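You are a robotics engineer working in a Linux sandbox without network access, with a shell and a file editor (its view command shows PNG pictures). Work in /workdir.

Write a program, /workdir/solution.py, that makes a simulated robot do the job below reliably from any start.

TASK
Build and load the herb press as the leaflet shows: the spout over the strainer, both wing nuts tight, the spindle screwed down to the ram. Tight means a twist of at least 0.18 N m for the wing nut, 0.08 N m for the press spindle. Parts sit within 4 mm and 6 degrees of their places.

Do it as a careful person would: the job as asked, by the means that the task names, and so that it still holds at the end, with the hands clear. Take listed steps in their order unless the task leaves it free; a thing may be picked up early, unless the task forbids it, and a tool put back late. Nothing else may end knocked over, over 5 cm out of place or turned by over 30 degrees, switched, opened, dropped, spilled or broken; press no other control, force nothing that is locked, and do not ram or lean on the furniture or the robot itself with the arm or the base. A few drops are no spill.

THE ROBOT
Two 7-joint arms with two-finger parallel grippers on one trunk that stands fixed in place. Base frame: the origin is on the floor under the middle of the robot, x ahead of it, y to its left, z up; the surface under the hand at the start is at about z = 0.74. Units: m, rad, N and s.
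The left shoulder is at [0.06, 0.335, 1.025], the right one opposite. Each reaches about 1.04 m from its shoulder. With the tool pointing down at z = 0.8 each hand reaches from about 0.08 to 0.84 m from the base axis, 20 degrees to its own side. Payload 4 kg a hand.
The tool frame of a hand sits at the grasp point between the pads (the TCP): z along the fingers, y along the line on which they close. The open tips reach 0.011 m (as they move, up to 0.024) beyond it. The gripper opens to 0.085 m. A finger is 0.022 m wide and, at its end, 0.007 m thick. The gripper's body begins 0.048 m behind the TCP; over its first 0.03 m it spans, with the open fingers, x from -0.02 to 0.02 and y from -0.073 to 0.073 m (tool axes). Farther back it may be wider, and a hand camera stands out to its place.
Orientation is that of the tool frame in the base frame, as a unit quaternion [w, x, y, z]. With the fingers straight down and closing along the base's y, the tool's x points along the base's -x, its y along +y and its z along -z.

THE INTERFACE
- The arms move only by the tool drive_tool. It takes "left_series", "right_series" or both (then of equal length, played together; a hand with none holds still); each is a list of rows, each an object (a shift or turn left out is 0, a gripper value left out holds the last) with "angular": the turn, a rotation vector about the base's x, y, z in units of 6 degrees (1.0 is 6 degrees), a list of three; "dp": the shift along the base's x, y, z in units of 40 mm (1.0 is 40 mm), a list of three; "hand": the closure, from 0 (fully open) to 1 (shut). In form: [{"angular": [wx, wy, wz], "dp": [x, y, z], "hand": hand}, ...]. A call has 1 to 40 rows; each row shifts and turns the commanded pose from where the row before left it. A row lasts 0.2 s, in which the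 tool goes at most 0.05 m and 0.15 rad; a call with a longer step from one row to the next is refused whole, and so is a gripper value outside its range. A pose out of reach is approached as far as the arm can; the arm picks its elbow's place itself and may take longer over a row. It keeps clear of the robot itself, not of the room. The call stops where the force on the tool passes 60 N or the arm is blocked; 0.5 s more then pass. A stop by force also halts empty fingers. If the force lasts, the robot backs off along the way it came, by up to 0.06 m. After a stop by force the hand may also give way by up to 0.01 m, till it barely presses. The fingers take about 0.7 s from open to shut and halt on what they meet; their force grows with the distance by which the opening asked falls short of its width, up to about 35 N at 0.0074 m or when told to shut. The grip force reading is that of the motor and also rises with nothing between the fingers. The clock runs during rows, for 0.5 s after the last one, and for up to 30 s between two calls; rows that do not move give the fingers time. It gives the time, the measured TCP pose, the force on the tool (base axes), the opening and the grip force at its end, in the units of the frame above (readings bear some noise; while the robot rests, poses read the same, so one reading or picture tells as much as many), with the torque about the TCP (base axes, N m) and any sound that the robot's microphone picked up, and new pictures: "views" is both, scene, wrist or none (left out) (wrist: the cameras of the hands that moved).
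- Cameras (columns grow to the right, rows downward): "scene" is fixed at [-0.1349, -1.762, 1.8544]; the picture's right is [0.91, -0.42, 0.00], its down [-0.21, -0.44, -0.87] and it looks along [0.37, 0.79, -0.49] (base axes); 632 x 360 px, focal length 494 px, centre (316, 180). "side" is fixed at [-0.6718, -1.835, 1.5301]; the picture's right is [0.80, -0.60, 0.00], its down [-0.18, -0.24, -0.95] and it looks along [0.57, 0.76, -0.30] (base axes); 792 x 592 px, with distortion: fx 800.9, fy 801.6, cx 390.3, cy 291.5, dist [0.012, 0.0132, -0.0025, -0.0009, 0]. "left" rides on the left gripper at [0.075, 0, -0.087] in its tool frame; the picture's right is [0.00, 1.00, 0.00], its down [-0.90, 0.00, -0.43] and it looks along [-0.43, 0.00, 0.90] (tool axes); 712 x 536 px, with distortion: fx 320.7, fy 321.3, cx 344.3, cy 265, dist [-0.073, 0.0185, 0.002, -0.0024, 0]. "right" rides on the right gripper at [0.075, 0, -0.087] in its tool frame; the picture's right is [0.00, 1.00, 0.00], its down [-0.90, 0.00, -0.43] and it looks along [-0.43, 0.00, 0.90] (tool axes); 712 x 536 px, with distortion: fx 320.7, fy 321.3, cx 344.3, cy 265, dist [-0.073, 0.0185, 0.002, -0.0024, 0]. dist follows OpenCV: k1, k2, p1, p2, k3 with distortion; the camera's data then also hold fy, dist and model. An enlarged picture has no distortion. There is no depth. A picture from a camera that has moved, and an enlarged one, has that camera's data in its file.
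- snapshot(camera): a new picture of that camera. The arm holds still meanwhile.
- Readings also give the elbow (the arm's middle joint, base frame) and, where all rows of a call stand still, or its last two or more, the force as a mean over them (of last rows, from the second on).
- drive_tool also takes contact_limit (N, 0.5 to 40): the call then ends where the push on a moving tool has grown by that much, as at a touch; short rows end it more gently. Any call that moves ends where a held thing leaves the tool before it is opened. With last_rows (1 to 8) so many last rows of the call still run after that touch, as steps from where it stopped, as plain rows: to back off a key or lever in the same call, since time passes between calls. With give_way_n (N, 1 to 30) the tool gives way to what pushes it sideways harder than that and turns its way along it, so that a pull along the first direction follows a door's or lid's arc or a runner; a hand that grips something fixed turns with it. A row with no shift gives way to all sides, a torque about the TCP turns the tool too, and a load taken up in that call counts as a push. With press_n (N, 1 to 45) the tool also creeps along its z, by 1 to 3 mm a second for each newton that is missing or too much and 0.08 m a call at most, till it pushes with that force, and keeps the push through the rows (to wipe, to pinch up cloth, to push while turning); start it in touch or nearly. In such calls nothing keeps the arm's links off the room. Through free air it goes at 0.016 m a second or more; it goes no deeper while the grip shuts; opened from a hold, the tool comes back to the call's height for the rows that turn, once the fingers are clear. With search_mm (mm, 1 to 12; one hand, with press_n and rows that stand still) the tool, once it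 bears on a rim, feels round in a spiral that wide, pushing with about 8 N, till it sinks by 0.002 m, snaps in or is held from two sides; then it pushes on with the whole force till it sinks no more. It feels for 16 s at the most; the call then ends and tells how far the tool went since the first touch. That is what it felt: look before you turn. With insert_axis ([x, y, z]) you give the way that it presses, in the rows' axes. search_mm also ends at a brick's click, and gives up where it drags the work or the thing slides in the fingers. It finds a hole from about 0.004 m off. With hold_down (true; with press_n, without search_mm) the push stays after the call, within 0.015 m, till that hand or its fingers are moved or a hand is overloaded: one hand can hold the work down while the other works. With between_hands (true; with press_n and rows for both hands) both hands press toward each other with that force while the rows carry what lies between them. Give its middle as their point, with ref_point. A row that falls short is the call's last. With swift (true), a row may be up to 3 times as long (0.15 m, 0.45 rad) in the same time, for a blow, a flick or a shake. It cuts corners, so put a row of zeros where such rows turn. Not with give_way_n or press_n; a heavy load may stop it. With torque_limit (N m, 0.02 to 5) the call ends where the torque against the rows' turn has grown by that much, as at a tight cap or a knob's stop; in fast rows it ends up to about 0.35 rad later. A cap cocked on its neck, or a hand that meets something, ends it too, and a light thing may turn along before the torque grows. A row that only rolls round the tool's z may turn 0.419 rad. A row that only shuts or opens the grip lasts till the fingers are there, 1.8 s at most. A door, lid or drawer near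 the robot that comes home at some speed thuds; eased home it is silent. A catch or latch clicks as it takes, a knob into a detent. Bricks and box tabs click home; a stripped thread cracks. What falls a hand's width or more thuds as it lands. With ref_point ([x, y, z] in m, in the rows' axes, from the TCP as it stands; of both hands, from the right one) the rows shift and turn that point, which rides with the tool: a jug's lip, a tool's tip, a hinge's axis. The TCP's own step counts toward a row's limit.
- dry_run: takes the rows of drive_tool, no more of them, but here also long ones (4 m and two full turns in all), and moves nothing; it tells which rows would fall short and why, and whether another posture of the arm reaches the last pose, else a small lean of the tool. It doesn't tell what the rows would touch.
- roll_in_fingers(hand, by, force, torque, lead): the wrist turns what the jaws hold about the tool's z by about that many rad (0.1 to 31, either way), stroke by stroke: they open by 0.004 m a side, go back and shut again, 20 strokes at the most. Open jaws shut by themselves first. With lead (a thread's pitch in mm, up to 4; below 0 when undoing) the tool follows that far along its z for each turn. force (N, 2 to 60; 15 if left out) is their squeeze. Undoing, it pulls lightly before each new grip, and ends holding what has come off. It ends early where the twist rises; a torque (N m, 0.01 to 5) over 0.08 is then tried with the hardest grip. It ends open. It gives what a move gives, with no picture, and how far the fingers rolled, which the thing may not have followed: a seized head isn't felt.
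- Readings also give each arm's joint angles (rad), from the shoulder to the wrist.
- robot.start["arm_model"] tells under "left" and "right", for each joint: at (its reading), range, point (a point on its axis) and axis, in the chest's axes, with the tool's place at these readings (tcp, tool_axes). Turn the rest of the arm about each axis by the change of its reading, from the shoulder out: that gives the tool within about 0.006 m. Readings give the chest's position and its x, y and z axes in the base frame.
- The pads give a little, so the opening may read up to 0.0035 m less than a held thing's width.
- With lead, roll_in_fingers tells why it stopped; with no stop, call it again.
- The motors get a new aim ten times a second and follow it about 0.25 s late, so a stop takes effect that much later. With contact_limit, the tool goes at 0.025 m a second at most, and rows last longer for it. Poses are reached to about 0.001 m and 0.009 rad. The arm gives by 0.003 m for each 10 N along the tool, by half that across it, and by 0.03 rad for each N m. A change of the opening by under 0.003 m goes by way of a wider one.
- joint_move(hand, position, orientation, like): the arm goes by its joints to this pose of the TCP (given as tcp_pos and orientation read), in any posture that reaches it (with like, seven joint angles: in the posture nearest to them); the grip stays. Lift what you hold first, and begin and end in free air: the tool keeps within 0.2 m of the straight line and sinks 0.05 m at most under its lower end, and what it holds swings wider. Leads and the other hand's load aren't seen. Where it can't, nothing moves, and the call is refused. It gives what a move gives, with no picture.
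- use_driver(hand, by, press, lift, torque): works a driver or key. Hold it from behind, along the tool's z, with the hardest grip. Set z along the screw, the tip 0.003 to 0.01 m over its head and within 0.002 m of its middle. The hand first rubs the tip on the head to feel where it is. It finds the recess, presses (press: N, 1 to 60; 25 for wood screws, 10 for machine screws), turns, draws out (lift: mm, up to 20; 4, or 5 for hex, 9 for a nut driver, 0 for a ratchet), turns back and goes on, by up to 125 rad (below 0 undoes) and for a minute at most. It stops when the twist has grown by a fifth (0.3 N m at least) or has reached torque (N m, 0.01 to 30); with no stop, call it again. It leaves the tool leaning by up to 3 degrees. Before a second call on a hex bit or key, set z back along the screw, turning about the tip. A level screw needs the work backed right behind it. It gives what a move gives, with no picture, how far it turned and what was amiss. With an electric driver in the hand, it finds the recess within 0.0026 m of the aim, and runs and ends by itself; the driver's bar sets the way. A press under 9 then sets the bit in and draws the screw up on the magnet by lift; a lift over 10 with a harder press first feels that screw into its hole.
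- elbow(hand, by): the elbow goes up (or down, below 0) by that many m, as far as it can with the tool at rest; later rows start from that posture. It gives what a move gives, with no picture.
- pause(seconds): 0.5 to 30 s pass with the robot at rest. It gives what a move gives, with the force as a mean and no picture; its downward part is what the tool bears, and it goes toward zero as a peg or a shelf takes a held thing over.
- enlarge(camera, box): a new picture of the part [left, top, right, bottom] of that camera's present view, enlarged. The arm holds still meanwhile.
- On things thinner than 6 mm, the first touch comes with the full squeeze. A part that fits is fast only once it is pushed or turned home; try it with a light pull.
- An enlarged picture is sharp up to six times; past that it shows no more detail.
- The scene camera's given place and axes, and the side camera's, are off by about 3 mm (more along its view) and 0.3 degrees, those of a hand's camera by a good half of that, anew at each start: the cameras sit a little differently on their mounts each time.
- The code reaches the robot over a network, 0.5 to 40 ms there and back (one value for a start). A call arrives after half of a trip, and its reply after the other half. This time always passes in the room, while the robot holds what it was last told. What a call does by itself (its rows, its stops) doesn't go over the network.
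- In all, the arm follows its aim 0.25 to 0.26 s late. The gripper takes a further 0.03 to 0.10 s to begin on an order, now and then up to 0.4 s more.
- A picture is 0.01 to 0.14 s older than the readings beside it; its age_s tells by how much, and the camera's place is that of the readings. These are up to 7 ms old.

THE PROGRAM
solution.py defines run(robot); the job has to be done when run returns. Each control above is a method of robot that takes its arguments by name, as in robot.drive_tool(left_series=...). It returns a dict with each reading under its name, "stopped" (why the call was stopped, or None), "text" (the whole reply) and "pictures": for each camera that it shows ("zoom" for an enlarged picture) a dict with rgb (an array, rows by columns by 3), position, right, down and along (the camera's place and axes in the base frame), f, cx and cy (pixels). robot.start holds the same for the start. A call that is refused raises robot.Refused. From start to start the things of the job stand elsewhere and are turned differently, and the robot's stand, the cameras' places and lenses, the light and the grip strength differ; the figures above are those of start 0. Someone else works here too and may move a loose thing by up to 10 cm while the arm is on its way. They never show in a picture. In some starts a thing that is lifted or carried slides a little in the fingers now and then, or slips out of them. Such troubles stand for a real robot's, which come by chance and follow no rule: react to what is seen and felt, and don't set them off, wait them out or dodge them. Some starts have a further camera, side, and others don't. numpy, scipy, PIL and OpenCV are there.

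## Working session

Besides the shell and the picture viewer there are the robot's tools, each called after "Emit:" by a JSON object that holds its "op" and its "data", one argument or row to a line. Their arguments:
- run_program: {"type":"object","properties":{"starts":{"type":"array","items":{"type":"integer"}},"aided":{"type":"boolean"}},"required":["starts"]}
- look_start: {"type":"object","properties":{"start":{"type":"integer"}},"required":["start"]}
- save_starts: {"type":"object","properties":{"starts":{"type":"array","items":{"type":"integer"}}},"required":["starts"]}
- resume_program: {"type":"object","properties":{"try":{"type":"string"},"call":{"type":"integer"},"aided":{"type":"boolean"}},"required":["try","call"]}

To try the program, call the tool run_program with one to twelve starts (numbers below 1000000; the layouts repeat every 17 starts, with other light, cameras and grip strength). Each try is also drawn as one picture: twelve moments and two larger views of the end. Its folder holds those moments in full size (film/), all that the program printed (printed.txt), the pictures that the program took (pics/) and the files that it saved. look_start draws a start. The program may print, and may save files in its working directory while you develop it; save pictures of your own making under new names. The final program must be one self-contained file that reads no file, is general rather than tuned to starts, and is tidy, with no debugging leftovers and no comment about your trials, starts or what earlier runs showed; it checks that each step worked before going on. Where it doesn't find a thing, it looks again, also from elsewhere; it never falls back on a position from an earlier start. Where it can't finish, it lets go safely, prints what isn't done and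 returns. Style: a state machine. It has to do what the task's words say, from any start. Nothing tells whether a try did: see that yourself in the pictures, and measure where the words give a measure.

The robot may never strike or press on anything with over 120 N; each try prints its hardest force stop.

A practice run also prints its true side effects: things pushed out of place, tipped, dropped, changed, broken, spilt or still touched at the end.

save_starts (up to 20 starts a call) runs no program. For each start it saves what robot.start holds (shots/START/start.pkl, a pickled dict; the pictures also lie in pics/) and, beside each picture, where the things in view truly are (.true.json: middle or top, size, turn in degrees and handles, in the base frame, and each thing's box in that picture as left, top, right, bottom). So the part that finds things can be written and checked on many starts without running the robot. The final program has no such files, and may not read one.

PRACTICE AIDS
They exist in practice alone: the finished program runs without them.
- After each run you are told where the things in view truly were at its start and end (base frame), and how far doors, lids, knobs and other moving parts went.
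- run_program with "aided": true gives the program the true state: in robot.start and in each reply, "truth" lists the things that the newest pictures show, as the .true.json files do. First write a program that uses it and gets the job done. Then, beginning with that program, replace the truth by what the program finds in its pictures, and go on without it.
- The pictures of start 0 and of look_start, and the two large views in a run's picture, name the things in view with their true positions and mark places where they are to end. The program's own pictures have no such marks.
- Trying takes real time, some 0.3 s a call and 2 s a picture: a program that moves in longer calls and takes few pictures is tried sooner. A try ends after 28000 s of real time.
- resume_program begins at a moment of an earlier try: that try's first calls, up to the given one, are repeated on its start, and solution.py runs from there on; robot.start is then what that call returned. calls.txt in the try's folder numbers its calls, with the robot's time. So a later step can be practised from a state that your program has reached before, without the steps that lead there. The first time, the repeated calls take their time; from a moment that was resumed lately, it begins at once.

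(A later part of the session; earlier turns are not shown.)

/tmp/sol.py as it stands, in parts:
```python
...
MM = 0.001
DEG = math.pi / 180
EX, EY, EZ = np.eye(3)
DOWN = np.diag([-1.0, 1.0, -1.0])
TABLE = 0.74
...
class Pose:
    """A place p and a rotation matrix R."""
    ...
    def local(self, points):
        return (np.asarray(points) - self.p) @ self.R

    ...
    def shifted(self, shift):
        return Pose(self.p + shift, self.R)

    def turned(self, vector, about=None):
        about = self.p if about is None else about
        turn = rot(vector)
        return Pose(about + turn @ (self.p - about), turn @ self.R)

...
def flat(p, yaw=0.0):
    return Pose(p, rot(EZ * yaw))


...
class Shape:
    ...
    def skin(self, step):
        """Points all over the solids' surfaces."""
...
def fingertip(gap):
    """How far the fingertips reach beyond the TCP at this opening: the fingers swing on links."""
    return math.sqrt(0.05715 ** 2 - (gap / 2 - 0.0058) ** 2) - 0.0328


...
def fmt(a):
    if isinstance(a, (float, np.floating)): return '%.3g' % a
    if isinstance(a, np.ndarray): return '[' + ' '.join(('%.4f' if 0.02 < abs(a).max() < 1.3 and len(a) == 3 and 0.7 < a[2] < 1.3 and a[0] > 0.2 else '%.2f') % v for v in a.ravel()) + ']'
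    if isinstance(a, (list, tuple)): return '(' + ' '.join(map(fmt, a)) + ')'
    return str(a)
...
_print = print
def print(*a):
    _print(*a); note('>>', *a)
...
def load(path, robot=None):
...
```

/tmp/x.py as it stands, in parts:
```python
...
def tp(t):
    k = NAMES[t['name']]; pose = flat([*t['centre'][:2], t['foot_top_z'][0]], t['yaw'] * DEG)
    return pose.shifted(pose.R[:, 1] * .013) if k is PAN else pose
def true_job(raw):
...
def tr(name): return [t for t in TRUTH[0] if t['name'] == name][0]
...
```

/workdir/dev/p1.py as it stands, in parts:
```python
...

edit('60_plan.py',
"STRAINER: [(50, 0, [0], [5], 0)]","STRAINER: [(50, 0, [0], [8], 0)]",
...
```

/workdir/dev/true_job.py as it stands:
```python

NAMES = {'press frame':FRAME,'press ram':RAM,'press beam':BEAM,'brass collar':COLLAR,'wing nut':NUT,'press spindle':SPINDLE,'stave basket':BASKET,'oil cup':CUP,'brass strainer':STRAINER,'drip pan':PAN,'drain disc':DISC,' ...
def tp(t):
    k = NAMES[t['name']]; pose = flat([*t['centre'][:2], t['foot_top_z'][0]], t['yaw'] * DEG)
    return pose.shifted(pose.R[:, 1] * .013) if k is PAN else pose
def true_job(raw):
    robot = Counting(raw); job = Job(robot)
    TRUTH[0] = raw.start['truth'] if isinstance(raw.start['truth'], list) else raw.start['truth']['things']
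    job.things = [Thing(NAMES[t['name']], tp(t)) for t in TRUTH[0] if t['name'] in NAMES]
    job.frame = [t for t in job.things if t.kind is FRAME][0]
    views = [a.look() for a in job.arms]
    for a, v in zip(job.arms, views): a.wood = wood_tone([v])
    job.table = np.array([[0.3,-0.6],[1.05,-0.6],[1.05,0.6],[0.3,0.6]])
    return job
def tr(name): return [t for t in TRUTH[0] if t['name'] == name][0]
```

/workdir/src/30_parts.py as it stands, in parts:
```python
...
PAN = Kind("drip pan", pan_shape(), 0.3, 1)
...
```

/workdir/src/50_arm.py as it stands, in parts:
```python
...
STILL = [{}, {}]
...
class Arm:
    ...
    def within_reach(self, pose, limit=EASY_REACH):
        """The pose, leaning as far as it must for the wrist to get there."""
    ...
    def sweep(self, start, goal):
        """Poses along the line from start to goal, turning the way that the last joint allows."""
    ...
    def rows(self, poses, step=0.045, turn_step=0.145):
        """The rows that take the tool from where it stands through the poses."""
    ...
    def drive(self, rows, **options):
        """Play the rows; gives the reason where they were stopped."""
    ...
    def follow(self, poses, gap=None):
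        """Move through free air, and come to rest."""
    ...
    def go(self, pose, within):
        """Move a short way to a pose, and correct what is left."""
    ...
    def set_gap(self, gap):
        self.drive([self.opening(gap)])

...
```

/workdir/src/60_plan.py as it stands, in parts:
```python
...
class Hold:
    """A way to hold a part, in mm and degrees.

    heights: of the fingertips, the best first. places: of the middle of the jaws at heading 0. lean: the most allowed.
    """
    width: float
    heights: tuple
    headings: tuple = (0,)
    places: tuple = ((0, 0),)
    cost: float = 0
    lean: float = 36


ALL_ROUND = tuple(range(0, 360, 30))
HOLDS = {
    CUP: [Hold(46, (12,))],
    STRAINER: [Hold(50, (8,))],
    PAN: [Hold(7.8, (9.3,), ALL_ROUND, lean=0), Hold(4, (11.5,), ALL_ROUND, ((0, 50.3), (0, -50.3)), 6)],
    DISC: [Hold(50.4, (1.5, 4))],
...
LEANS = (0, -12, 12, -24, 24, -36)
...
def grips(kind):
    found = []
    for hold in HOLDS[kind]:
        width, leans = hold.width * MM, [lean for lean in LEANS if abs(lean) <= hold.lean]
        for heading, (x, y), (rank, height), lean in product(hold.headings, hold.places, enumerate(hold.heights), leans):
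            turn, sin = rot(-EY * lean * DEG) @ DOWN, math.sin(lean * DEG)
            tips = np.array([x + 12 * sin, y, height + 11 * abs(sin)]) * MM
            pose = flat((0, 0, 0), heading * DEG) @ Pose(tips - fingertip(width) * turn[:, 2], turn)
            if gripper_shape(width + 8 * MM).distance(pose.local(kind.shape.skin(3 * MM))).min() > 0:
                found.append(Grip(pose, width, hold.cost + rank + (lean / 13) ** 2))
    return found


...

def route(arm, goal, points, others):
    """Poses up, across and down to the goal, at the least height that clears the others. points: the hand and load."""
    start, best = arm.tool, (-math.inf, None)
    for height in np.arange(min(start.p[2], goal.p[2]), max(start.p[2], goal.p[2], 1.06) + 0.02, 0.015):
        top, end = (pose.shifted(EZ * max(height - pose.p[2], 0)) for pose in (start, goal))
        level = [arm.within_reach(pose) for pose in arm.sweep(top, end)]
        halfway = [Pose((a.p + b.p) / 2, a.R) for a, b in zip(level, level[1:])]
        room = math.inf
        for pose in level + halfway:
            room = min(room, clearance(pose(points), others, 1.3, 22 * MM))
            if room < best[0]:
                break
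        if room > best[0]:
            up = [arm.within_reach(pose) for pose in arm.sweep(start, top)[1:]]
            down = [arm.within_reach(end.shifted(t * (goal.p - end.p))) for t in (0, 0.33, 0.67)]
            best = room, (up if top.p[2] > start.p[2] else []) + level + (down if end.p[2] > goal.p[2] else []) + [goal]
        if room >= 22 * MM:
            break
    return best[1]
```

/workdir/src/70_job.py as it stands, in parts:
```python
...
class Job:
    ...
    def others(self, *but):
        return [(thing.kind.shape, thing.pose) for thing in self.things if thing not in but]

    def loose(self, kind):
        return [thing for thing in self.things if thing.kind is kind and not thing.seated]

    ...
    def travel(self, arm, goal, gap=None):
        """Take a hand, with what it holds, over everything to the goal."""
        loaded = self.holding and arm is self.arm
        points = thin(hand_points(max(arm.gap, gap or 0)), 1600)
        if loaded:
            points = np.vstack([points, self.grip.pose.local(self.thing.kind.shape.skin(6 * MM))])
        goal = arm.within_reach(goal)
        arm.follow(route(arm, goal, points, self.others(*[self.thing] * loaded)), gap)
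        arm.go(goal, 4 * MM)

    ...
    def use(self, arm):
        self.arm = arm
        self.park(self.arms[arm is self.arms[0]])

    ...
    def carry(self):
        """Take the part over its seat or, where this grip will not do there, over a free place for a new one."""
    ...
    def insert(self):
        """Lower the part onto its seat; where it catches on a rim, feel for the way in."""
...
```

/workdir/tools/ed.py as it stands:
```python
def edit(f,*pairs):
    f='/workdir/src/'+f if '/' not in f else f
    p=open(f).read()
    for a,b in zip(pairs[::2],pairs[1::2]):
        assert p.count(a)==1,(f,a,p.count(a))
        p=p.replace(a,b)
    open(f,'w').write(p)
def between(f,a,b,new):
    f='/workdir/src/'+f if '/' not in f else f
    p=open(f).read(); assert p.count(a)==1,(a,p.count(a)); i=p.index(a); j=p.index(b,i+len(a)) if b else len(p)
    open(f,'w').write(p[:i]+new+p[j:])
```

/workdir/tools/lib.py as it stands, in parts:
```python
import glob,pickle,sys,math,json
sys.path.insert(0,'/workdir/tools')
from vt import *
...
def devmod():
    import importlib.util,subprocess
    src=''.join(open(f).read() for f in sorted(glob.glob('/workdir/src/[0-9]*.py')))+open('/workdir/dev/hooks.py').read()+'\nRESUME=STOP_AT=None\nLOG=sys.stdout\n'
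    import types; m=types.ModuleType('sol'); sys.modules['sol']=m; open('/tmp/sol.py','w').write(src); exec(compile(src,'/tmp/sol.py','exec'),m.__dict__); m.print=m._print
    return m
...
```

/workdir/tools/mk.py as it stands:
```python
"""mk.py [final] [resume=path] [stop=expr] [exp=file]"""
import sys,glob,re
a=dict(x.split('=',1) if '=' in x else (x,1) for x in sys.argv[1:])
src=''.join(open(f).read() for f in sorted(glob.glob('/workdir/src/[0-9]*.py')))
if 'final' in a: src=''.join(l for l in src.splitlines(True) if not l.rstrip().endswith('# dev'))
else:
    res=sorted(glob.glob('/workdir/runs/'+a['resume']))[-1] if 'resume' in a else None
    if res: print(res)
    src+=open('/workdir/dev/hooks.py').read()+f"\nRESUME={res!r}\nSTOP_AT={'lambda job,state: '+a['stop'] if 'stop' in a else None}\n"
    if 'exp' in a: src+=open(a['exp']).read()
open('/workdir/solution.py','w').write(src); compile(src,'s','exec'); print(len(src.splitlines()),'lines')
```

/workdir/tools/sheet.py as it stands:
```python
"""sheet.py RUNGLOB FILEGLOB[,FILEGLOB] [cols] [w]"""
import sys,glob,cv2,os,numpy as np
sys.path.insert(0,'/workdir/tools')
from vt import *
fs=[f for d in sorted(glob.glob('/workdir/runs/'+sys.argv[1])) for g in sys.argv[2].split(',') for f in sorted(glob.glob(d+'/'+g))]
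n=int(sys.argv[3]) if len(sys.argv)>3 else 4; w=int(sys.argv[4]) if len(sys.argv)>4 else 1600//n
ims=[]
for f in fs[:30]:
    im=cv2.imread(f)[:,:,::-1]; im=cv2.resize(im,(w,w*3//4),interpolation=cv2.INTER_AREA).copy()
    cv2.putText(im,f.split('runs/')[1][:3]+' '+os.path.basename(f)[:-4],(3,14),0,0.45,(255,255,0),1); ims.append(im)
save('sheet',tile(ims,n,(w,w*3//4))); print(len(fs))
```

```bash
cd /workdir && cat > dev/rim_test.py <<'EOF'
def run(raw):
    job = true_job(raw); pan = job.loose(PAN)[0]; job.thing = pan
    arm = job.arms[0] if pan.pose.p[1] > 0 else job.arms[1]; job.use(arm)
    for tips, dx, dy in ((11.5, 0, 0), (11.5, 3, 1.5), (13, -3, -1.5), (10.3, 0, 0), (11.5, 0, 0), (11.5, 0, 0)):
        pan.pose = tp(tr('drip pan'))
        tool = min([pan.pose @ flat((0, 0, 0), h * DEG) @ Pose(np.array([dx, s * 50.3 + dy, tips]) * MM + EZ * fingertip(0.004), DOWN) for h in (90, 270) for s in (1, -1)], key=arm.strain)
        job.travel(arm, tool.shifted(0.03 * EZ), 0.018); arm.go(tool.shifted(0.02 * EZ), 0.6 * MM)
        touched = arm.drive(arm.rows([tool], 3.5 * MM), contact_limit=4)
        z0 = arm.tool.p[2]
        arm.set_gap(0); t0 = tr('drip pan'); ref = arm.tool.local(t0['centre'])
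        _print(tips, dx, dy, bool(touched), 'z', fmt((z0 - tool.p[2]) / MM), 'rose', fmt((arm.tool.p[2] - z0) / MM), 'gap', fmt(arm.gap / MM), 'N', arm.reply[arm.hand + '_gripper_force'], end=' | ')
        up = tool.shifted(0.04 * EZ)
        st = arm.drive(arm.rows([up, up.shifted(-0.08 * EX).turned(EZ * 0.5), up.shifted(0.05 * EY), up]) + STILL * 2); t = tr('drip pan')
        _print('up', st, 'gap', fmt(arm.gap / MM), 'off', fmt((arm.tool.local(t['centre']) - ref) / MM), 'tilt', t['tilt'], 'yaw', t['yaw'] - t0['yaw'])
        arm.drive(arm.rows([tool], 5 * MM), contact_limit=4); arm.set_gap(0.013); arm.follow([tool.shifted(0.04 * EZ)])
EOF
cat dev/true_job.py dev/rim_test.py > /tmp/x.py && python tools/mk.py exp=/tmp/x.py
```

```text
1963 lines
```

Emit:
{"op": "run_program", "data": {
  "starts": [22,24],
  "aided": true
}}

```text
start 22: the program ran to its end; ended at 92 s after 52 calls; force stops 0; side effects: none; picture: runs/023_start22/film.png
truly, at the start (base frame, m): press frame middle [0.577, 0.033, 0.833], turned 80.0 degrees; oil cup middle [0.594, 0.254, 0.76], turned 43.0 degrees; brass strainer middle [0.823, 0.03, 0.749], turned 20.0 degrees; drip pan middle [0.66, 0.381, 0.757], turned 78.0 degrees; drain disc middle [0.541, 0.363, 0.75], turned -86.0 degrees; herb bag middle [0.762, 0.14, 0.752], turned -5.0 degrees; stave basket middle [0.754, -0.148, 0.767], turned 118.0 degrees; press ram middle [0.493, -0.146, 0.761], turned -169.0 degrees; press beam middle [0.615, -0.472, 0.758], turned 132.0 degrees; brass collar middle [0.668, -0.122, 0.744], turned -54.0 degrees; brass collar middle [0.565, -0.277, 0.749], turned -46.0 degrees; wing nut middle [0.785, -0.03, 0.75], turned 6.0 degrees; wing nut middle [0.565,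 -0.137, 0.75], turned -116.0 degrees; press spindle middle [0.839, -0.209, 0.779], turned 91.0 degrees; teal parts tray middle [0.64, 0.315, 0.746], turned -86.0 degrees; cream parts tray middle [0.645, -0.315, 0.76], turned -90.0 degrees
truly, at the end (base frame, m): press frame middle [0.577, 0.033, 0.833], turned 80.0 degrees; oil cup middle [0.594, 0.254, 0.76], turned 43.0 degrees; brass strainer middle [0.823, 0.03, 0.749], turned 20.0 degrees; drip pan middle [0.659, 0.374, 0.757], turned 79.0 degrees; drain disc middle [0.541, 0.363, 0.75], turned -86.0 degrees; herb bag middle [0.762, 0.14, 0.752], turned -5.0 degrees; stave basket middle [0.754, -0.148, 0.767], turned 118.0 degrees; press ram middle [0.493, -0.146, 0.761], turned -169.0 degrees; press beam middle [0.615, -0.472, 0.758], turned 132.0 degrees; brass collar middle [0.668, -0.122, 0.744], turned -54.0 degrees; brass collar middle [0.565, -0.277, 0.749], turned -46.0 degrees; wing nut middle [0.785, -0.03, 0.75], turned 6.0 degrees; wing nut middle [0.565, -0.137, 0.75], turned -116.0 degrees; press spindle middle [0.839, -0.209, 0.779], turned 91.0 degrees; teal parts tray middle [0.64, 0.315, 0.746], turned -86.0 degrees; cream muslin middle [0.83, 0.504, 0.757]
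11.5 0 0 False z 0.276 rose 1.1 gap 4.2 N 32.7 | up None gap 4.2 off [-0.43 0.48 0.40] tilt 1 yaw -1.0
11.5 3 1.5 False z -0.524 rose 0.2 gap 4.5 N 32.7 | up None gap 4.5 off [1.11 0.00 -0.11] tilt 1 yaw 0.0
13 -3 -1.5 False z -0.124 rose -0.1 gap 4 N 32.9 | up None gap 4 off [0.31 -0.19 -0.15] tilt 1 yaw -1.0
10.3 0 0 False z -0.424 rose 0.1 gap 3.8 N 32.4 | up None gap 3.8 off [-0.59 0.03 0.55] tilt 0 yaw 0.0
11.5 0 0 False z -0.124 rose 0.1 gap 4.1 N 32.8 | up None gap 4.1 off [0.00 0.78 0.37] tilt 0 yaw -1.0
11.5 0 0 False z -0.824 rose -0.4 gap 4 N 32.5 | up None gap 4 off [0.06 0.08 -0.06] tilt 1 yaw -1.0

start 24: the program ran to its end; ended at 90 s after 52 calls; force stops 0; side effects: none; picture: runs/023_start24/film.png
truly, at the start (base frame, m): press frame middle [0.627, -0.011, 0.833], turned -94.0 degrees; oil cup middle [0.571, 0.404, 0.76], turned 138.0 degrees; brass strainer middle [0.637, 0.156, 0.749], turned 99.0 degrees; drip pan middle [0.679, 0.328, 0.757], turned 9.0 degrees; drain disc middle [0.458, 0.1, 0.745], turned -177.0 degrees; herb bag middle [0.816, 0.082, 0.752], turned 42.0 degrees; stave basket middle [0.439, -0.042, 0.767], turned -25.0 degrees; press ram middle [0.61, -0.28, 0.766], turned -90.0 degrees; press beam middle [0.586, -0.447, 0.761], turned 92.0 degrees; brass collar middle [0.414, -0.354, 0.744], turned 155.0 degrees; brass collar middle [0.431, -0.399, 0.744], turned 99.0 degrees; wing nut middle [0.77, -0.017, 0.75], turned -2.0 degrees; wing nut middle [0.54, -0.173, 0.75], turned -15.0 degrees; press spindle middle [0.705, -0.25, 0.784], turned -73.0 degrees; cream parts tray middle [0.595, -0.315, 0.76], turned -90.0 degrees; teal parts tray middle [0.579, 0.333, 0.746], turned -87.0 degrees
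truly, at the end (base frame, m): press frame middle [0.627, -0.011, 0.833], turned -94.0 degrees; oil cup middle [0.55, 0.42, 0.76], turned 134.0 degrees; brass strainer middle [0.637, 0.156, 0.749], turned 99.0 degrees; drip pan middle [0.61, 0.339, 0.757], turned 23.0 degrees; drain disc middle [0.458, 0.1, 0.745], turned -177.0 degrees; herb bag middle [0.816, 0.082, 0.752], turned 42.0 degrees; stave basket middle [0.439, -0.042, 0.767], turned -25.0 degrees; press ram middle [0.61, -0.28, 0.766], turned -90.0 degrees; press beam middle [0.586, -0.447, 0.761], turned 92.0 degrees; brass collar middle [0.414, -0.354, 0.744], turned 155.0 degrees; brass collar middle [0.431, -0.399, 0.744], turned 99.0 degrees; wing nut middle [0.77, -0.017, 0.75], turned -2.0 degrees; wing nut middle [0.54, -0.173, 0.75], turned -15.0 degrees; press spindle middle [0.705, -0.25, 0.784], turned -73.0 degrees; teal parts tray middle [0.58, 0.333, 0.746], turned -87.0 degrees; cream muslin middle [0.78, 0.504, 0.757]
11.5 0 0 False z 0.176 rose 0.3 gap 4.1 N 31.6 | up None gap 4.1 off [-0.78 -0.08 2.99] tilt 1 yaw 0.0
11.5 3 1.5 False z -0.524 rose 0.9 gap 4.5 N 32.2 | up None gap 4.5 off [0.4740 -0.1807 0.9575] tilt 1 yaw 0.0
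13 -3 -1.5 False z -0.224 rose 0.1 gap 4.1 N 31.8 | up None gap 4.1 off [0.17 -0.48 -0.01] tilt 1 yaw 0.0
10.3 0 0 False z -0.524 rose 0.3 gap 4 N 32.0 | up stopped in row 10 (left hand): the held thing left the tool; the commanded pose is now the measured one gap 0 off [13.71 54.71 40.47] tilt 0 yaw 8.0
11.5 0 0 False z 0.376 rose 0.1 gap 4.5 N 32.1 | up None gap 4.5 off [-0.13 -0.40 0.64] tilt 0 yaw 0.0
11.5 0 0 False z -1.02 rose 0.2 gap 4 N 32.0 | up None gap 4 off [-0.97 -0.26 8.16] tilt 2 yaw 0.0
```

```bash
cd /workdir && grep -H -E "found again|^poor" runs/0[12]*/log.txt | cut -c1-160 | head -20; python - <<'EOF'
import pickle,glob
f=sorted(glob.glob('/workdir/shots/*/start.pkl'))[0]
s=pickle.load(open(f,'rb'))
for h in('left','right'):
    m=s['arm_model'][h]
    print(h,{k:v for k,v in m.items() if k!='joints'} if isinstance(m,dict) else '')
    for j in (m['joints'] if isinstance(m,dict) and 'joints' in m else m): print('  ',j)
EOF
```

```text
runs/015_start11/log.txt:poor spindle 0 1
runs/017_start11/log.txt:poor cream tray 0.0238 1
runs/017_start11/log.txt:found again cream tray 0.52 [0.5179 -0.4193 0.7400] [-14.98 -95.16 0.02]
runs/017_start11/log.txt:poor press frame 0.0069 1
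runs/021_start23/log.txt:poor press frame 0 0.967
runs/021_start23/log.txt:found again press frame 0.231 [0.5630 -0.0335 0.7400] [-49.87 19.13 -0.13]
left {'at': [-0.07837, 0.4941, -0.66235, 1.32994, 0.29967, 1.41686, 2.57052], 'range': [[-3.05433, 3.05433], [-2.19911, 2.19911], [-3.05433, 3.05433], [0.03491, 2.53073], [-3.05433, 3.05433], [-2.04204, 2.04204], [-3.05433, 3.05433]], 'point': [[0.06, 0.33, -0.1284], [0.0596, 0.3354, 0.0], [0.1586, 0.3495, 0.1852], [0.255, 0.352, 0.3723], [0.4253, 0.2355, 0.3422], [0.5133, 0.1788, 0.326], [0.5132, 0.1787, 0.1585]], 'axis': [[0.0, 0.0, -1.0], [-0.0782, 0.9969, 0.0], [0.4728, 0.0371, 0.8804], [0.478, 0.8285, -0.2916], [0.8317, -0.5337, -0.1533], [0.5401, 0.8416, 0.0001], [0.0001, 0.0, -1.0]], 'slides': [False, False, False, False, False, False, False], 'tcp': [0.5132, 0.1787, 0.0165], 'tool_axes': [[-1.0, -0.0005, -0.0001], [-0.0005, 1.0, 0.0], [0.0001, 0.0, -1.0]]}
   at
   range
   point
   axis
   slides
   tcp
   tool_axes
right {'at': [-0.6346, 0.60388, -1.39557, 1.44583, 0.59341, 1.57429, 2.42007], 'range': [[-3.05433, 3.05433], [-2.19911, 2.19911], [-3.05433, 3.05433], [0.03491, 2.53073], [-3.05433, 3.05433], [-2.04204, 2.04204], [-3.05433, 3.05433]], 'point': [[0.06, -0.33, -0.1284], [0.0568, -0.3343, 0.0], [0.1492, -0.4103, 0.1732], [0.2419, -0.4772, 0.3499], [0.395, -0.3356, 0.3544], [0.4744, -0.2655, 0.3548], [0.4744, -0.2653, 0.1874]], 'axis': [[0.0, 0.0, 1.0], [0.5929, 0.8053, 0.0], [-0.4573, 0.3367, -0.8231], [-0.5493, 0.6209, 0.5592], [-0.7509, -0.6604, -0.0044], [-0.6604, 0.7509, -0.0001], [-0.0007, -0.0005, 1.0]], 'slides': [False, False, False, False, False, False, False], 'tcp': [0.4745, -0.2652, 0.0453], 'tool_axes': [[-1.0, 0.0003, -0.0007], [0.0003, 1.0, 0.0005], [0.0007, 0.0005, -1.0]]}
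   at
   range
   point
   axis
   slides
   tcp
   tool_axes
```

```bash
cd /workdir && cp src/60_plan.py /tmp/old_plan.py && cat > /tmp/e.py <<'EOF'
import sys; sys.path.insert(0,'/workdir/tools')
from ed import *
between('60_plan.py','def route(',None,'''def relief(others):
    """A function that gives, for points, the height that keeps them well clear of the others and the table."""
    cell, size = 5 * MM, 400

    def cells(points):
        return tuple(np.clip(np.rint(points[:, :2] / cell + [100, 200]).astype(int), 0, size - 1).T)

    heights = np.full((size, size), TABLE + 0.05, np.float32)
    for shape, pose in others:
        points = pose(shape.skin(max(cell, shape.radius / 20)))
        np.maximum.at(heights, cells(points), points[:, 2] + 17 * MM)
    heights = cv2.dilate(heights, cv2.getStructuringElement(cv2.MORPH_ELLIPSE, (9, 9)))
    return lambda points: heights[cells(points)]


def route(arm, goal, points, others, least):
    """Poses up, over and down to the goal, no higher than it takes to keep the points of hand and load clear."""
    safe, line, needs = relief(others), arm.sweep(arm.tool, goal), []

    def at(pose, height):
        return arm.within_reach(Pose([*pose.p[:2], height], pose.R))

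    for pose in line:
        needs.append(least)
        for _ in range(3):
            moving = at(pose, needs[-1])(points)
            needs[-1] += max((safe(moving) - moving[:, 2]).max(), 0)
    needs = np.max([needs[:1] + needs[:-1], needs, needs[1:] + needs[-1:]], axis=0)
    needs[0], needs[-1] = max(needs[0], arm.tool.p[2]), max(needs[-1], goal.p[2])
    heights = np.minimum(np.maximum.accumulate(needs), np.maximum.accumulate(needs[::-1])[::-1])
    up, down = (np.arange(pose.p[2], top, 0.04)[1:] for pose, top in ((arm.tool, heights[0]), (goal, heights[-1])))
    return [*(at(arm.tool, z) for z in up), *map(at, line, heights), *(at(goal, z) for z in down[::-1]), goal]
''')
edit('60_plan.py','''[Hold(7.8, (9.3,), ALL_ROUND, lean=0), Hold(4, (11.5,), ALL_ROUND, ((0, 50.3), (0, -50.3)), 6)]''','''[Hold(4, (10.8,), range(0, 360, 30), ((0, 50.3), (0, -50.3)))]''',
'''ALL_ROUND = tuple(range(0, 360, 30))
''','',''' lean: the most allowed.''','','''    lean: float = 36
''','','''        width, leans = hold.width * MM, [lean for lean in LEANS if abs(lean) <= hold.lean]
''','''        width = hold.width * MM
''','enumerate(hold.heights), leans)','enumerate(hold.heights), LEANS)')
edit('70_job.py','''        arm.follow(route(arm, goal, points, self.others(*[self.thing] * loaded)), gap)
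''','''        least = (min if loaded else max)(arm.tool.p[2], goal.p[2])
        arm.follow(route(arm, goal, points, self.others(*[self.thing] * loaded), least), gap)
''')
EOF
python /tmp/e.py && cat > dev/t27.py <<'EOF'
import sys; sys.path.insert(0,'/workdir/tools')
from lib import *
S=devmod(); MM=1e-3; from sol import *
import time
S.LOG=open('/dev/null','w')
class Stop(Exception): pass
for f in sorted(glob.glob('/workdir/runs/'+sys.argv[1]+'/c*_CARRY.pkl'))[:13]:
    job,st=S.load(f)
    def follow(poses,gap=None):
        print(job.thing.kind.name,'%.1fs'%(time.time()-t0),len(job.arm.rows(poses)),'rows',' '.join('%d'%((p.p[2]-job.arm.tool.p[2])/MM) for p in poses)); raise Stop
    job.arm.follow=follow; t0=time.time()
    try: job.carry()
    except Stop: pass
EOF
python dev/t27.py 021_start23 | cut -c1-200; python tools/mk.py
```

```text
oil cup 0.2s 13 rows 40 50 128 156 156 156 111 95 78 38
strainer 0.1s 14 rows 40 80 120 160 184 202 202 202 162 106 102 62
drip pan 0.2s 31 rows 40 44 44 44 44 45 45 45 45 45 45 45 45 45 45 71 82 192 197 197 197 197 197 197 197 197 158 118 78
drain disc 0.3s 16 rows 40 45 45 56 94 197 197 197 197 197 171 131 91
herb bag 0.1s 16 rows 40 45 45 57 90 197 197 197 197 197 174 134 94
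stave basket 0.2s 14 rows 40 52 52 159 197 197 197 197 197 158 118
ram 0.1s 14 rows 40 45 45 197 197 197 197 197 197 177 137
beam 0.1s 19 rows 32 39 39 39 39 39 39 137 185 185 185 185 185 185 188 188
collar 0.2s 13 rows 40 45 45 45 45 101 179 197 197 201 201
collar 0.2s 18 rows 40 52 52 52 52 52 87 144 188 188 188 197 197 201 201
wing nut 0.1s 15 rows 40 45 45 45 45 45 123 154 182 197 197 197 201 201
wing nut 0.2s 29 rows 40 50 50 50 50 50 50 50 50 50 50 104 109 109 175 214 214 214 214 214 213 206 206 206 206 206
wing nut 0.3s 37 rows 17 17 17 17 17 17 17 17 17 17 17 17 17 17 17 17 17 17 17 17 17 17 17 17 17 17 17 17 17 17 17 17 17 17 17 21 21
1945 lines
```

Emit:
{"op": "run_program", "data": {
  "starts": [24,25,26,29],
  "aided": true
}}

```text
start 24: the program ran to its end; ended at 759 s after 366 calls; force stops 0; side effects: none; picture: runs/024_start24/film.png
truly, at the start (base frame, m): press frame middle [0.627, -0.011, 0.833], turned -94.0 degrees; oil cup middle [0.571, 0.404, 0.76], turned 138.0 degrees; brass strainer middle [0.637, 0.156, 0.749], turned 99.0 degrees; drip pan middle [0.679, 0.328, 0.757], turned 9.0 degrees; drain disc middle [0.458, 0.1, 0.745], turned -177.0 degrees; herb bag middle [0.816, 0.082, 0.752], turned 42.0 degrees; stave basket middle [0.439, -0.042, 0.767], turned -25.0 degrees; press ram middle [0.61, -0.28, 0.766], turned -90.0 degrees; press beam middle [0.586, -0.447, 0.761], turned 92.0 degrees; brass collar middle [0.414, -0.354, 0.744], turned 155.0 degrees; brass collar middle [0.431, -0.399, 0.744], turned 99.0 degrees; wing nut middle [0.77, -0.017, 0.75], turned -2.0 degrees; wing nut middle [0.54, -0.173, 0.75], turned -15.0 degrees; press spindle middle [0.705, -0.25, 0.784], turned -73.0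 degrees; cream parts tray middle [0.595, -0.315, 0.76], turned -90.0 degrees; teal parts tray middle [0.579, 0.333, 0.746], turned -87.0 degrees
truly, at the end (base frame, m): press frame middle [0.627, -0.011, 0.833], turned -94.0 degrees; oil cup middle [0.571, -0.008, 0.767], turned -167.0 degrees; brass strainer middle [0.571, -0.009, 0.783], turned 96.0 degrees; drip pan middle [0.641, -0.012, 0.81], turned -92.0 degrees; drain disc middle [0.654, -0.012, 0.813], turned -126.0 degrees; herb bag middle [0.654, -0.012, 0.831], turned -6.0 degrees; stave basket middle [0.655, -0.012, 0.835], turned -29.0 degrees; press ram middle [0.655, -0.011, 0.865], turned -97.0 degrees; press beam middle [0.655, -0.014, 0.903], turned 86.0 degrees; brass collar middle [0.649, -0.093, 0.913], turned 160.0 degrees; brass collar middle [0.66, 0.066, 0.913], turned -93.0 degrees; wing nut middle [0.65, -0.093, 0.928], turned 162.0 degrees; wing nut middle [0.524, -0.188, 0.75], turned -29.0 degrees; press spindle middle [0.705, -0.25, 0.784], turned -73.0 degrees; teal parts tray middle [0.579, 0.333, 0.746], turned -87.0 degrees; cream parts tray middle [0.595, -0.315, 0.76], turned -90.0 degrees
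the oil cup is in place
the strainer is in place
the drip pan is in place
the drain disc is in place
the herb bag is in place
the stave basket is in place
the ram is in place
the beam is in place
the collar is in place
grasp: the fingers did not close on the collar as expected
the collar is in place
the wing nut is in place
carry: the right arm was stopped: stopped in row 8 (right hand): the held thing left the tool; the commanded pose is now the measured one
find: the wing nut is not to be seen
grasp: the fingers met something on their way down to the wing nut
choose: there is no way to take hold of the wing nut
choose: there is no way to take hold of the wing nut
choose: there is no way to take hold of the wing nut
choose: there is no way to take hold of the wing nut
choose: there is no way to take hold of the wing nut
choose: there is no way to take hold of the wing nut
Not done: wing nut, spindle

start 25: the program ran to its end; ended at 879 s after 417 calls; force stops 0; side effects: none; picture: runs/024_start25/film.png
truly, at the start (base frame, m): press frame middle [0.617, 0.023, 0.833], turned -93.0 degrees; oil cup middle [0.547, 0.292, 0.76], turned 89.0 degrees; brass strainer middle [0.668, 0.19, 0.749], turned -39.0 degrees; drip pan middle [0.524, 0.421, 0.757], turned -14.0 degrees; drain disc middle [0.296, 0.141, 0.745], turned 13.0 degrees; herb bag middle [0.401, 0.159, 0.752], turned -178.0 degrees; stave basket middle [0.452, 0.026, 0.767], turned -73.0 degrees; press ram middle [0.436, -0.251, 0.766], turned 161.0 degrees; press beam middle [0.7, -0.261, 0.75], turned -84.0 degrees; brass collar middle [0.505, -0.248, 0.749], turned 31.0 degrees; brass collar middle [0.49, -0.085, 0.744], turned -152.0 degrees; wing nut middle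 [0.336, 0.036, 0.75], turned -64.0 degrees; wing nut middle [0.526, -0.414, 0.75], turned 7.0 degrees; press spindle middle [0.61, -0.201, 0.784], turned 89.0 degrees; cream parts tray middle [0.518, -0.26, 0.76], turned -89.0 degrees; teal parts tray middle [0.498, 0.369, 0.746], turned -87.0 degrees
truly, at the end (base frame, m): press frame middle [0.617, 0.023, 0.833], turned -93.0 degrees; oil cup middle [0.563, 0.026, 0.767], turned 146.0 degrees; brass strainer middle [0.563, 0.026, 0.783], turned -28.0 degrees; drip pan middle [0.633, 0.023, 0.81], turned -93.0 degrees; drain disc middle [0.646, 0.023, 0.813], turned -19.0 degrees; herb bag middle [0.645, 0.021, 0.831], turned 178.0 degrees; stave basket middle [0.645, 0.022, 0.835], turned -61.0 degrees; press ram middle [0.644, 0.022, 0.865], turned 142.0 degrees; press beam middle [0.645, 0.022, 0.903], turned -93.0 degrees; brass collar middle [0.65, 0.102, 0.913], turned -63.0 degrees; brass collar middle [0.641, -0.058, 0.913], turned -155.0 degrees; wing nut middle [0.649, 0.102, 0.928], turned 88.0 degrees; wing nut middle [0.641, -0.058, 0.928], turned 168.0 degrees; press spindle middle [0.645, 0.022, 0.926], turned -122.0 degrees; teal parts tray middle [0.498, 0.369, 0.746], turned -87.0 degrees; green face cloth middle [0.68, -0.475, 0.771]
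the oil cup is in place
the strainer is in place
the drip pan is in place
the drain disc is in place
the herb bag is in place
the stave basket is in place
the ram is in place
the beam is in place
the collar is in place
the collar is in place
the wing nut is in place
the wing nut is in place
the spindle is in place
The press is built and loaded.

start 26: the program ran to its end; ended at 893 s after 435 calls; force stops 0; side effects: none; picture: runs/024_start26/film.png
truly, at the start (base frame, m): press frame middle [0.625, -0.005, 0.833], turned -90.0 degrees; oil cup middle [0.477, 0.029, 0.755], turned 172.0 degrees; brass strainer middle [0.529, 0.474, 0.749], turned -115.0 degrees; drip pan middle [0.709, 0.337, 0.758], turned 43.0 degrees; drain disc middle [0.538, 0.347, 0.75], turned 21.0 degrees; herb bag middle [0.637, 0.154, 0.752], turned -167.0 degrees; stave basket middle [0.664, -0.296, 0.772], turned 1.0 degrees; press ram middle [0.486, -0.166, 0.761], turned -54.0 degrees; press beam middle [0.539, -0.392, 0.767], turned 176.0 degrees; brass collar middle [0.803, -0.145, 0.744], turned -113.0 degrees; brass collar middle [0.47, -0.324, 0.749], turned 104.0 degrees; wing nut middle [0.701, -0.179, 0.752], turned 133.0 degrees; wing nut middle [0.415, -0.099, 0.75], turned -89.0 degrees; press spindle middle [0.762, -0.352, 0.779], turned -46.0 degrees; cream parts tray middle [0.595, -0.315, 0.76], turned -90.0 degrees; teal parts tray middle [0.595, 0.305, 0.746], turned -90.0 degrees
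truly, at the end (base frame, m): press frame middle [0.625, -0.005, 0.833], turned -90.0 degrees; oil cup middle [0.571, -0.006, 0.767], turned -143.0 degrees; brass strainer middle [0.571, -0.006, 0.783], turned -55.0 degrees; drip pan middle [0.64, -0.004, 0.81], turned -90.0 degrees; drain disc middle [0.654, -0.005, 0.813], turned 21.0 degrees; herb bag middle [0.654, -0.005, 0.831], turned -121.0 degrees; stave basket middle [0.653, -0.005, 0.835], turned -28.0 degrees; press ram middle [0.653, -0.005, 0.865], turned -55.0 degrees; press beam middle [0.654, -0.005, 0.903], turned -90.0 degrees; brass collar middle [0.654, -0.085, 0.913], turned -112.0 degrees; brass collar middle [0.653, 0.075, 0.913], turned 117.0 degrees; wing nut middle [0.653, 0.075, 0.928], turned -103.0 degrees; wing nut middle [0.653, -0.085, 0.928], turned -29.0 degrees; press spindle middle [0.654, -0.005, 0.926], turned 45.0 degrees; cream parts tray middle [0.595, -0.315, 0.76], turned -90.0 degrees; teal parts tray middle [0.595, 0.305, 0.746], turned -90.0 degrees
the oil cup is in place
the strainer is in place
the drip pan is in place
the drain disc is in place
the herb bag is in place
the stave basket is in place
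the ram is in place
the beam is in place
the collar is in place
the collar is in place
the wing nut is in place
the wing nut is in place
the spindle is in place
The press is built and loaded.

start 29: the program ran to its end; ended at 838 s after 416 calls; force stops 0; side effects: none; picture: runs/024_start29/film.png
truly, at the start (base frame, m): press frame middle [0.507, -0.085, 0.833], turned -82.0 degrees; oil cup middle [0.277, -0.01, 0.755], turned 82.0 degrees; brass strainer middle [0.346, 0.225, 0.754], turned -34.0 degrees; drip pan middle [0.556, 0.222, 0.757], turned -165.0 degrees; drain disc middle [0.433, 0.288, 0.75], turned 28.0 degrees; herb bag middle [0.35, 0.067, 0.752], turned -98.0 degrees; stave basket middle [0.347, -0.19, 0.767], turned -177.0 degrees; press ram middle [0.353, -0.041, 0.761], turned 114.0 degrees; press beam middle [0.441, -0.455, 0.764], turned 119.0 degrees; brass collar middle [0.331, -0.122, 0.744], turned -113.0 degrees; brass collar middle [0.554, -0.276, 0.749], turned 149.0 degrees; wing nut middle [0.462, -0.32, 0.755], turned 105.0 degrees; wing nut middle [0.27, -0.407, 0.75], turned 130.0 degrees; press spindle middle [0.636, -0.443, 0.779], turned -14.0 degrees; cream parts tray middle [0.462, -0.381, 0.76], turned -87.0 degrees; teal parts tray middle [0.458, 0.264, 0.746], turned -90.0 degrees
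truly, at the end (base frame, m): press frame middle [0.507, -0.085, 0.833], turned -82.0 degrees; oil cup middle [0.453, -0.093, 0.767], turned 119.0 degrees; brass strainer middle [0.453, -0.093, 0.783], turned -26.0 degrees; drip pan middle [0.523, -0.084, 0.81], turned -81.0 degrees; drain disc middle [0.536, -0.083, 0.813], turned 37.0 degrees; herb bag middle [0.536, -0.084, 0.831], turned -106.0 degrees; stave basket middle [0.535, -0.083, 0.835], turned -124.0 degrees; press ram middle [0.536, -0.082, 0.865], turned 106.0 degrees; press beam middle [0.535, -0.081, 0.903], turned 98.0 degrees; brass collar middle [0.545, -0.161, 0.913], turned -119.0 degrees; brass collar middle [0.525, -0.003, 0.913], turned 143.0 degrees; wing nut middle [0.524, -0.002, 0.928], turned 174.0 degrees; wing nut middle [0.546, -0.161, 0.928], turned -20.0 degrees; press spindle middle [0.535, -0.081, 0.926], turned -157.0 degrees; cream parts tray middle [0.462, -0.381, 0.76], turned -87.0 degrees; green face cloth middle [0.63, -0.575, 0.771]
the oil cup is in place
the strainer is in place
the drip pan is in place
the drain disc is in place
the herb bag is in place
the stave basket is in place
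the ram is in place
the beam is in place
the collar is in place
the collar is in place
the wing nut is in place
the wing nut is in place
the spindle is in place
The press is built and loaded.
```

```bash
cd /workdir && grep -E "^load|^searched|^>> [a-z_]*:|^sight.* 0\.0|^poor|found again" runs/024_start24/log.txt | awk '!/^load/ || 1' | cut -c1-90 | head -50; grep -n '' runs/024_start24/log.txt | sed -n '/the wing nut is in place/,$p' | sed -n '14,60p' | cut -c1-200
```

```text
load 0.447 [0.13 -0.03 -0.21] [-0.02 -0.64 -0.00]
load 0.499 [0.05 -0.02 -0.17] [-0.02 -0.11 -0.00]
load 0.475 [0.29 -0.09 -0.49] [-0.11 -0.68 0.00]
load 0.488 [0.14 -0.01 -0.20] [-0.10 -0.01 -0.00]
load 0.674 [-0.44 0.17 0.11] [-0.02 0.02 -0.52]
load 0.689 [-0.14 0.06 -0.02] [-0.06 -0.15 -0.02]
load 0.452 [0.44 -0.04 -0.60] [-0.03 -0.45 -0.00]
load 0.463 [0.22 -0.07 -0.30] [0.00 0.05 0.00]
load 0.553 [-0.97 -0.16 1.67] [-0.00 0.00 -0.00]
load 0.558 [0.09 -0.07 -0.06] [-0.00 -0.00 -0.00]
load 0.42 [0.01 -0.04 -0.05] [-0.03 -0.34 -0.01]
load 0.447 [-0.03 0.01 -0.17] [-0.01 -0.16 -0.00]
searched [-1.51 1.06 1.75]
load 0.535 [-0.29 0.12 -0.13] [0.02 -0.01 0.00]
load 0.637 [-0.09 0.01 0.06] [0.01 -0.11 0.00]
sight beam 0.594 [0.62 0.06 0.50]
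load 0.663 [0.21 0.20 -0.31] [0.06 0.21 -0.04]
load 0.688 [-0.16 0.05 1.22] [0.03 0.59 -0.03]
load 0.62 [-0.02 0.14 -0.25] [0.02 -0.10 0.00]
load 0.622 [0.02 0.03 -0.01] [0.00 -0.06 0.00]
searched [-0.35 -0.29 -0.17]
>> grasp: the fingers did not close on the collar as expected
load 0.536 [-0.02 0.11 -0.01] [0.01 0.01 -0.00]
load 0.531 [-0.00 0.02 -0.01] [0.00 -0.03 -0.00]
load 0.386 [0.01 0.13 -0.09] [0.03 0.01 0.11]
load 0.381 [-0.06 0.11 -0.32] [0.03 -0.09 -0.35]
load 0.383 [-0.02 0.10 -0.10] [0.03 -0.07 0.32]
>> carry: the right arm was stopped: stopped in row 8 (right hand): the held thing left th
>> find: the wing nut is not to be seen
>> grasp: the fingers met something on their way down to the wing nut
poor leaflet 0.0304 1
found again leaflet 0.359 [0.8754 -0.0913 0.7400] [0.60 57.84 -0.02]
>> choose: there is no way to take hold of the wing nut
>> choose: there is no way to take hold of the wing nut
>> choose: there is no way to take hold of the wing nut
>> choose: there is no way to take hold of the wing nut
>> choose: there is no way to take hold of the wing nut
>> choose: there is no way to take hold of the wing nut
632:   resting [0.00 0.02 0.64] 0.184   0.474 0.464
633:   at [0.5404 -0.1731 0.7400] yaw 165.0 tilt 0 views 12 0.414
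634:      true [-0.39 0.07 0.50] yaw -15 tilt 0 foot 0.74 
635:      . 317 644 r 7 {'contact_limit': 4} [0.5375 -0.1689 0.7703] yaw 143 gap 26.3 F [0.60 0.00 0.50] M [-0.01 0.03 0.02] q [0.46 0.78 -0.15 1.86 1.02 0.59 -2.09]
636:      . 318 645 r 1  [0.5375 -0.1691 0.7706] yaw 143 gap 18.6 F [0.70 -0.60 1.40] M [0.04 0.03 0.02] q [0.46 0.78 -0.15 1.86 1.02 0.59 -2.09]
637:## CARRY wing nut call 318 real 1036 cpu 161
638:carry False [0.4680 0.0080 0.7400] tool yaw 143
639:      . 319 647 r 10  [0.4791 -0.0260 0.8206] yaw 143 gap 10.2 F [-1.90 1.30 2.30] M [-0.15 -0.11 0.00] q [0.68 0.77 -0.30 1.66 0.82 0.92 -2.12] stopped in row 8 (right hand): the held thing left 
640:>> carry: the right arm was stopped: stopped in row 8 (right hand): the held thing left the tool; the commanded pose is now the measured one
641:## RECOVER wing nut call 319 real 1038 cpu 161
642:      . 320 649 r 5  [0.4839 -0.0291 0.8810] yaw 143 gap 10.2 F [-0.60 -0.10 0.20] M [0.01 -0.01 0.00] q [0.64 0.68 -0.36 1.60 0.76 1.04 -2.01]
643:## FIND wing nut call 320 real 1039 cpu 161
644:      . 321 655 r 29  [0.5394 -0.1718 1.0197] yaw -62 gap 85.0 F [0.30 -0.30 0.60] M [-0.02 0.01 0.04] q [-0.23 0.73 -1.13 1.27 0.65 1.52 1.25]
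645:      . 323 662 r 28  [0.5389 -0.1718 1.0202] yaw 126 gap 85.0 F [0.30 0.10 -0.20] M [0.01 -0.01 0.00] q [0.08 0.52 -0.40 1.29 0.20 1.37 -1.41]
646:      . 325 670 r 21  [0.4095 -0.5294 1.0601] yaw -109 gap 85.0 F [0.00 -0.50 0.10] M [-0.03 -0.01 0.04] q [-1.10 0.32 -0.79 1.53 0.23 1.39 1.53]
647:both ([0.4015 0.1381 1.0889] [-0.37 0.55 -1.47 1.48 0.55 1.59 2.07]) ([0.3996 -0.4388 1.0890] [-1.32 0.44 -1.48 1.58 0.43 1.53 2.97])
648:both ([0.3965 0.4401 1.0908] [-1.27 0.73 -1.84 1.58 0.71 1.74 2.63]) ([0.3979 -0.1382 1.0909] [-0.32 0.42 -1.26 1.48 0.40 1.53 2.21])
649:both ([0.6216 0.4387 1.0897] [-0.73 0.88 -1.51 1.02 0.99 1.71 2.78]) ([0.6214 -0.1398 1.0877] [-0.04 0.74 -1.02 0.93 0.74 1.60 2.43])
650:both ([0.6194 0.1416 1.0913] [-0.10 0.85 -1.38 0.94 1.02 1.73 2.32]) ([0.6191 -0.4412 1.0913] [-0.70 0.73 -1.16 1.03 0.70 1.56 2.92])
651:>> find: the wing nut is not to be seen
652:## RECOVER  call 337 real 1077 cpu 172
653:## CHOOSE  call 337 real 1077 cpu 172
654:## FIND  call 337 real 1077 cpu 172
655:      . 338 694 l 19  [0.4093 0.5314 1.0596] yaw 110 gap 85.0 F [-0.10 0.10 -0.20] M [0.03 -0.01 0.02] q [-1.35 0.54 -1.33 1.52 0.52 1.50 1.24]
656:      . 339 698 r 19  [0.4090 -0.5293 1.0593] yaw -109 gap 85.0 F [-0.10 0.90 -0.10] M [0.01 -0.02 -0.01] q [-1.11 0.33 -0.82 1.54 0.24 1.39 1.51]
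657:both ([0.3214 0.2998 1.0887] [-1.02 0.67 -1.94 1.72 0.51 1.76 2.19]) ([0.3213 -0.2987 1.0899] [-1.27 0.20 -1.57 1.71 0.15 1.56 2.81])
658:both ([0.5186 0.5193 1.0927] [-1.02 0.90 -1.72 1.18 0.99 1.85 2.84]) ([0.5200 -0.0218 1.0903] [0.22 0.72 -0.99 0.93 0.65 1.70 2.19])
659:both ([0.6993 0.3004 1.0873] [-0.38 0.94 -1.49 0.89 1.17 1.66 2.59]) ([0.7015 -0.2979 1.0880] [-0.30 0.78 -1.00 0.87 0.76 1.49 2.73])
660:both ([0.5181 0.0208 1.0909] [0.15 0.88 -1.45 0.94 0.99 1.85 2.01]) ([0.5170 -0.5197 1.0895] [-1.03 0.66 -1.26 1.20 0.63 1.60 3.06])
661:found wing nut 0.174 [0.8721 -0.2507 0.7471] 84 27
662:## CHOOSE  call 351 real 1107 cpu 179
663:plan right cost 61 grip 1.85 0.019 direct False open 0.026 yaw -95.8 lean 26.2
664:      . 352 725 l 19  [0.4111 0.5301 1.0576] yaw 109 gap 85.0 F [0.3000 0.1000 1.2000] M [0.00 0.00 0.00] q [-1.37 0.65 -1.52 1.53 0.65 1.57 1.10]
665:## APPROACH wing nut call 352 real 1114 cpu 180
666:      . 353 730 r 23  [0.8585 -0.2482 0.8510] yaw -96 gap 26.4 F [0.20 0.50 0.40] M [0.02 0.00 0.01] q [-0.09 1.15 -0.65 0.80 0.81 0.92 1.01]
667:sight wing nut 0.112 [0.22 -6.82 7.41]
668:   at [0.8722 -0.2576 0.7544] yaw 89.9 tilt 36.2 views 1 0.122
669:plan right cost 30.1 grip 5.91 0.019 direct False open 0.033 yaw -114 lean 35
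670:## GRASP wing nut call 355 real 1121 cpu 181
671:      . 356 734 r 7  [0.8571 -0.2476 0.8152] yaw -114 gap 33.6 F [0.30 0.70 -0.40] M [0.00 0.01 -0.01] q [-0.01 1.08 -0.39 1.08 0.93 0.56 0.43]
672:sight wing nut 0.159 [-1.37 -1.96 -0.34]
673:   at [0.8706 -0.2593 0.7539] yaw 89.3 tilt 48 views 1 0.156
674:      . 358 736 r 4  [0.8560 -0.2429 0.8160] yaw -114 gap 33.6 F [-1.00 -0.40 0.30] M [0.01 -0.03 0.03] q [0.23 1.10 -0.13 1.05 1.05 0.67 0.13]
675:      . 359 738 r 12 {'contact_limit': 4} [0.8569 -0.2420 0.7913] yaw -113 gap 33.1 F [-1.00 0.20 0.90] M [0.01 -0.01 0.00] q [0.24 1.14 -0.10 1.04 1.06 0.65 0.10] stopped in row 10 (right hand): 
676:>> grasp: the fingers met something on their way down to the wing nut
677:## RECOVER wing nut call 359 real 1127 cpu 182
678:      . 360 739 r 1  [0.8569 -0.2424 0.7916] yaw -113 gap 33.1 F [-0.40 0.00 0.10] M [0.01 0.01 -0.02] q [0.24 1.14 -0.10 1.04 1.06 0.65 0.10]
```

```bash
cd /workdir && ls runs/024_start24/v3[2-9]*.jpg; python tools/sheet.py '024_start24' 'v3[3-9]*nut.jpg' 3
```

```text
runs/024_start24/v355_sight_nut.jpg
runs/024_start24/v357_sight_nut.jpg
2
```

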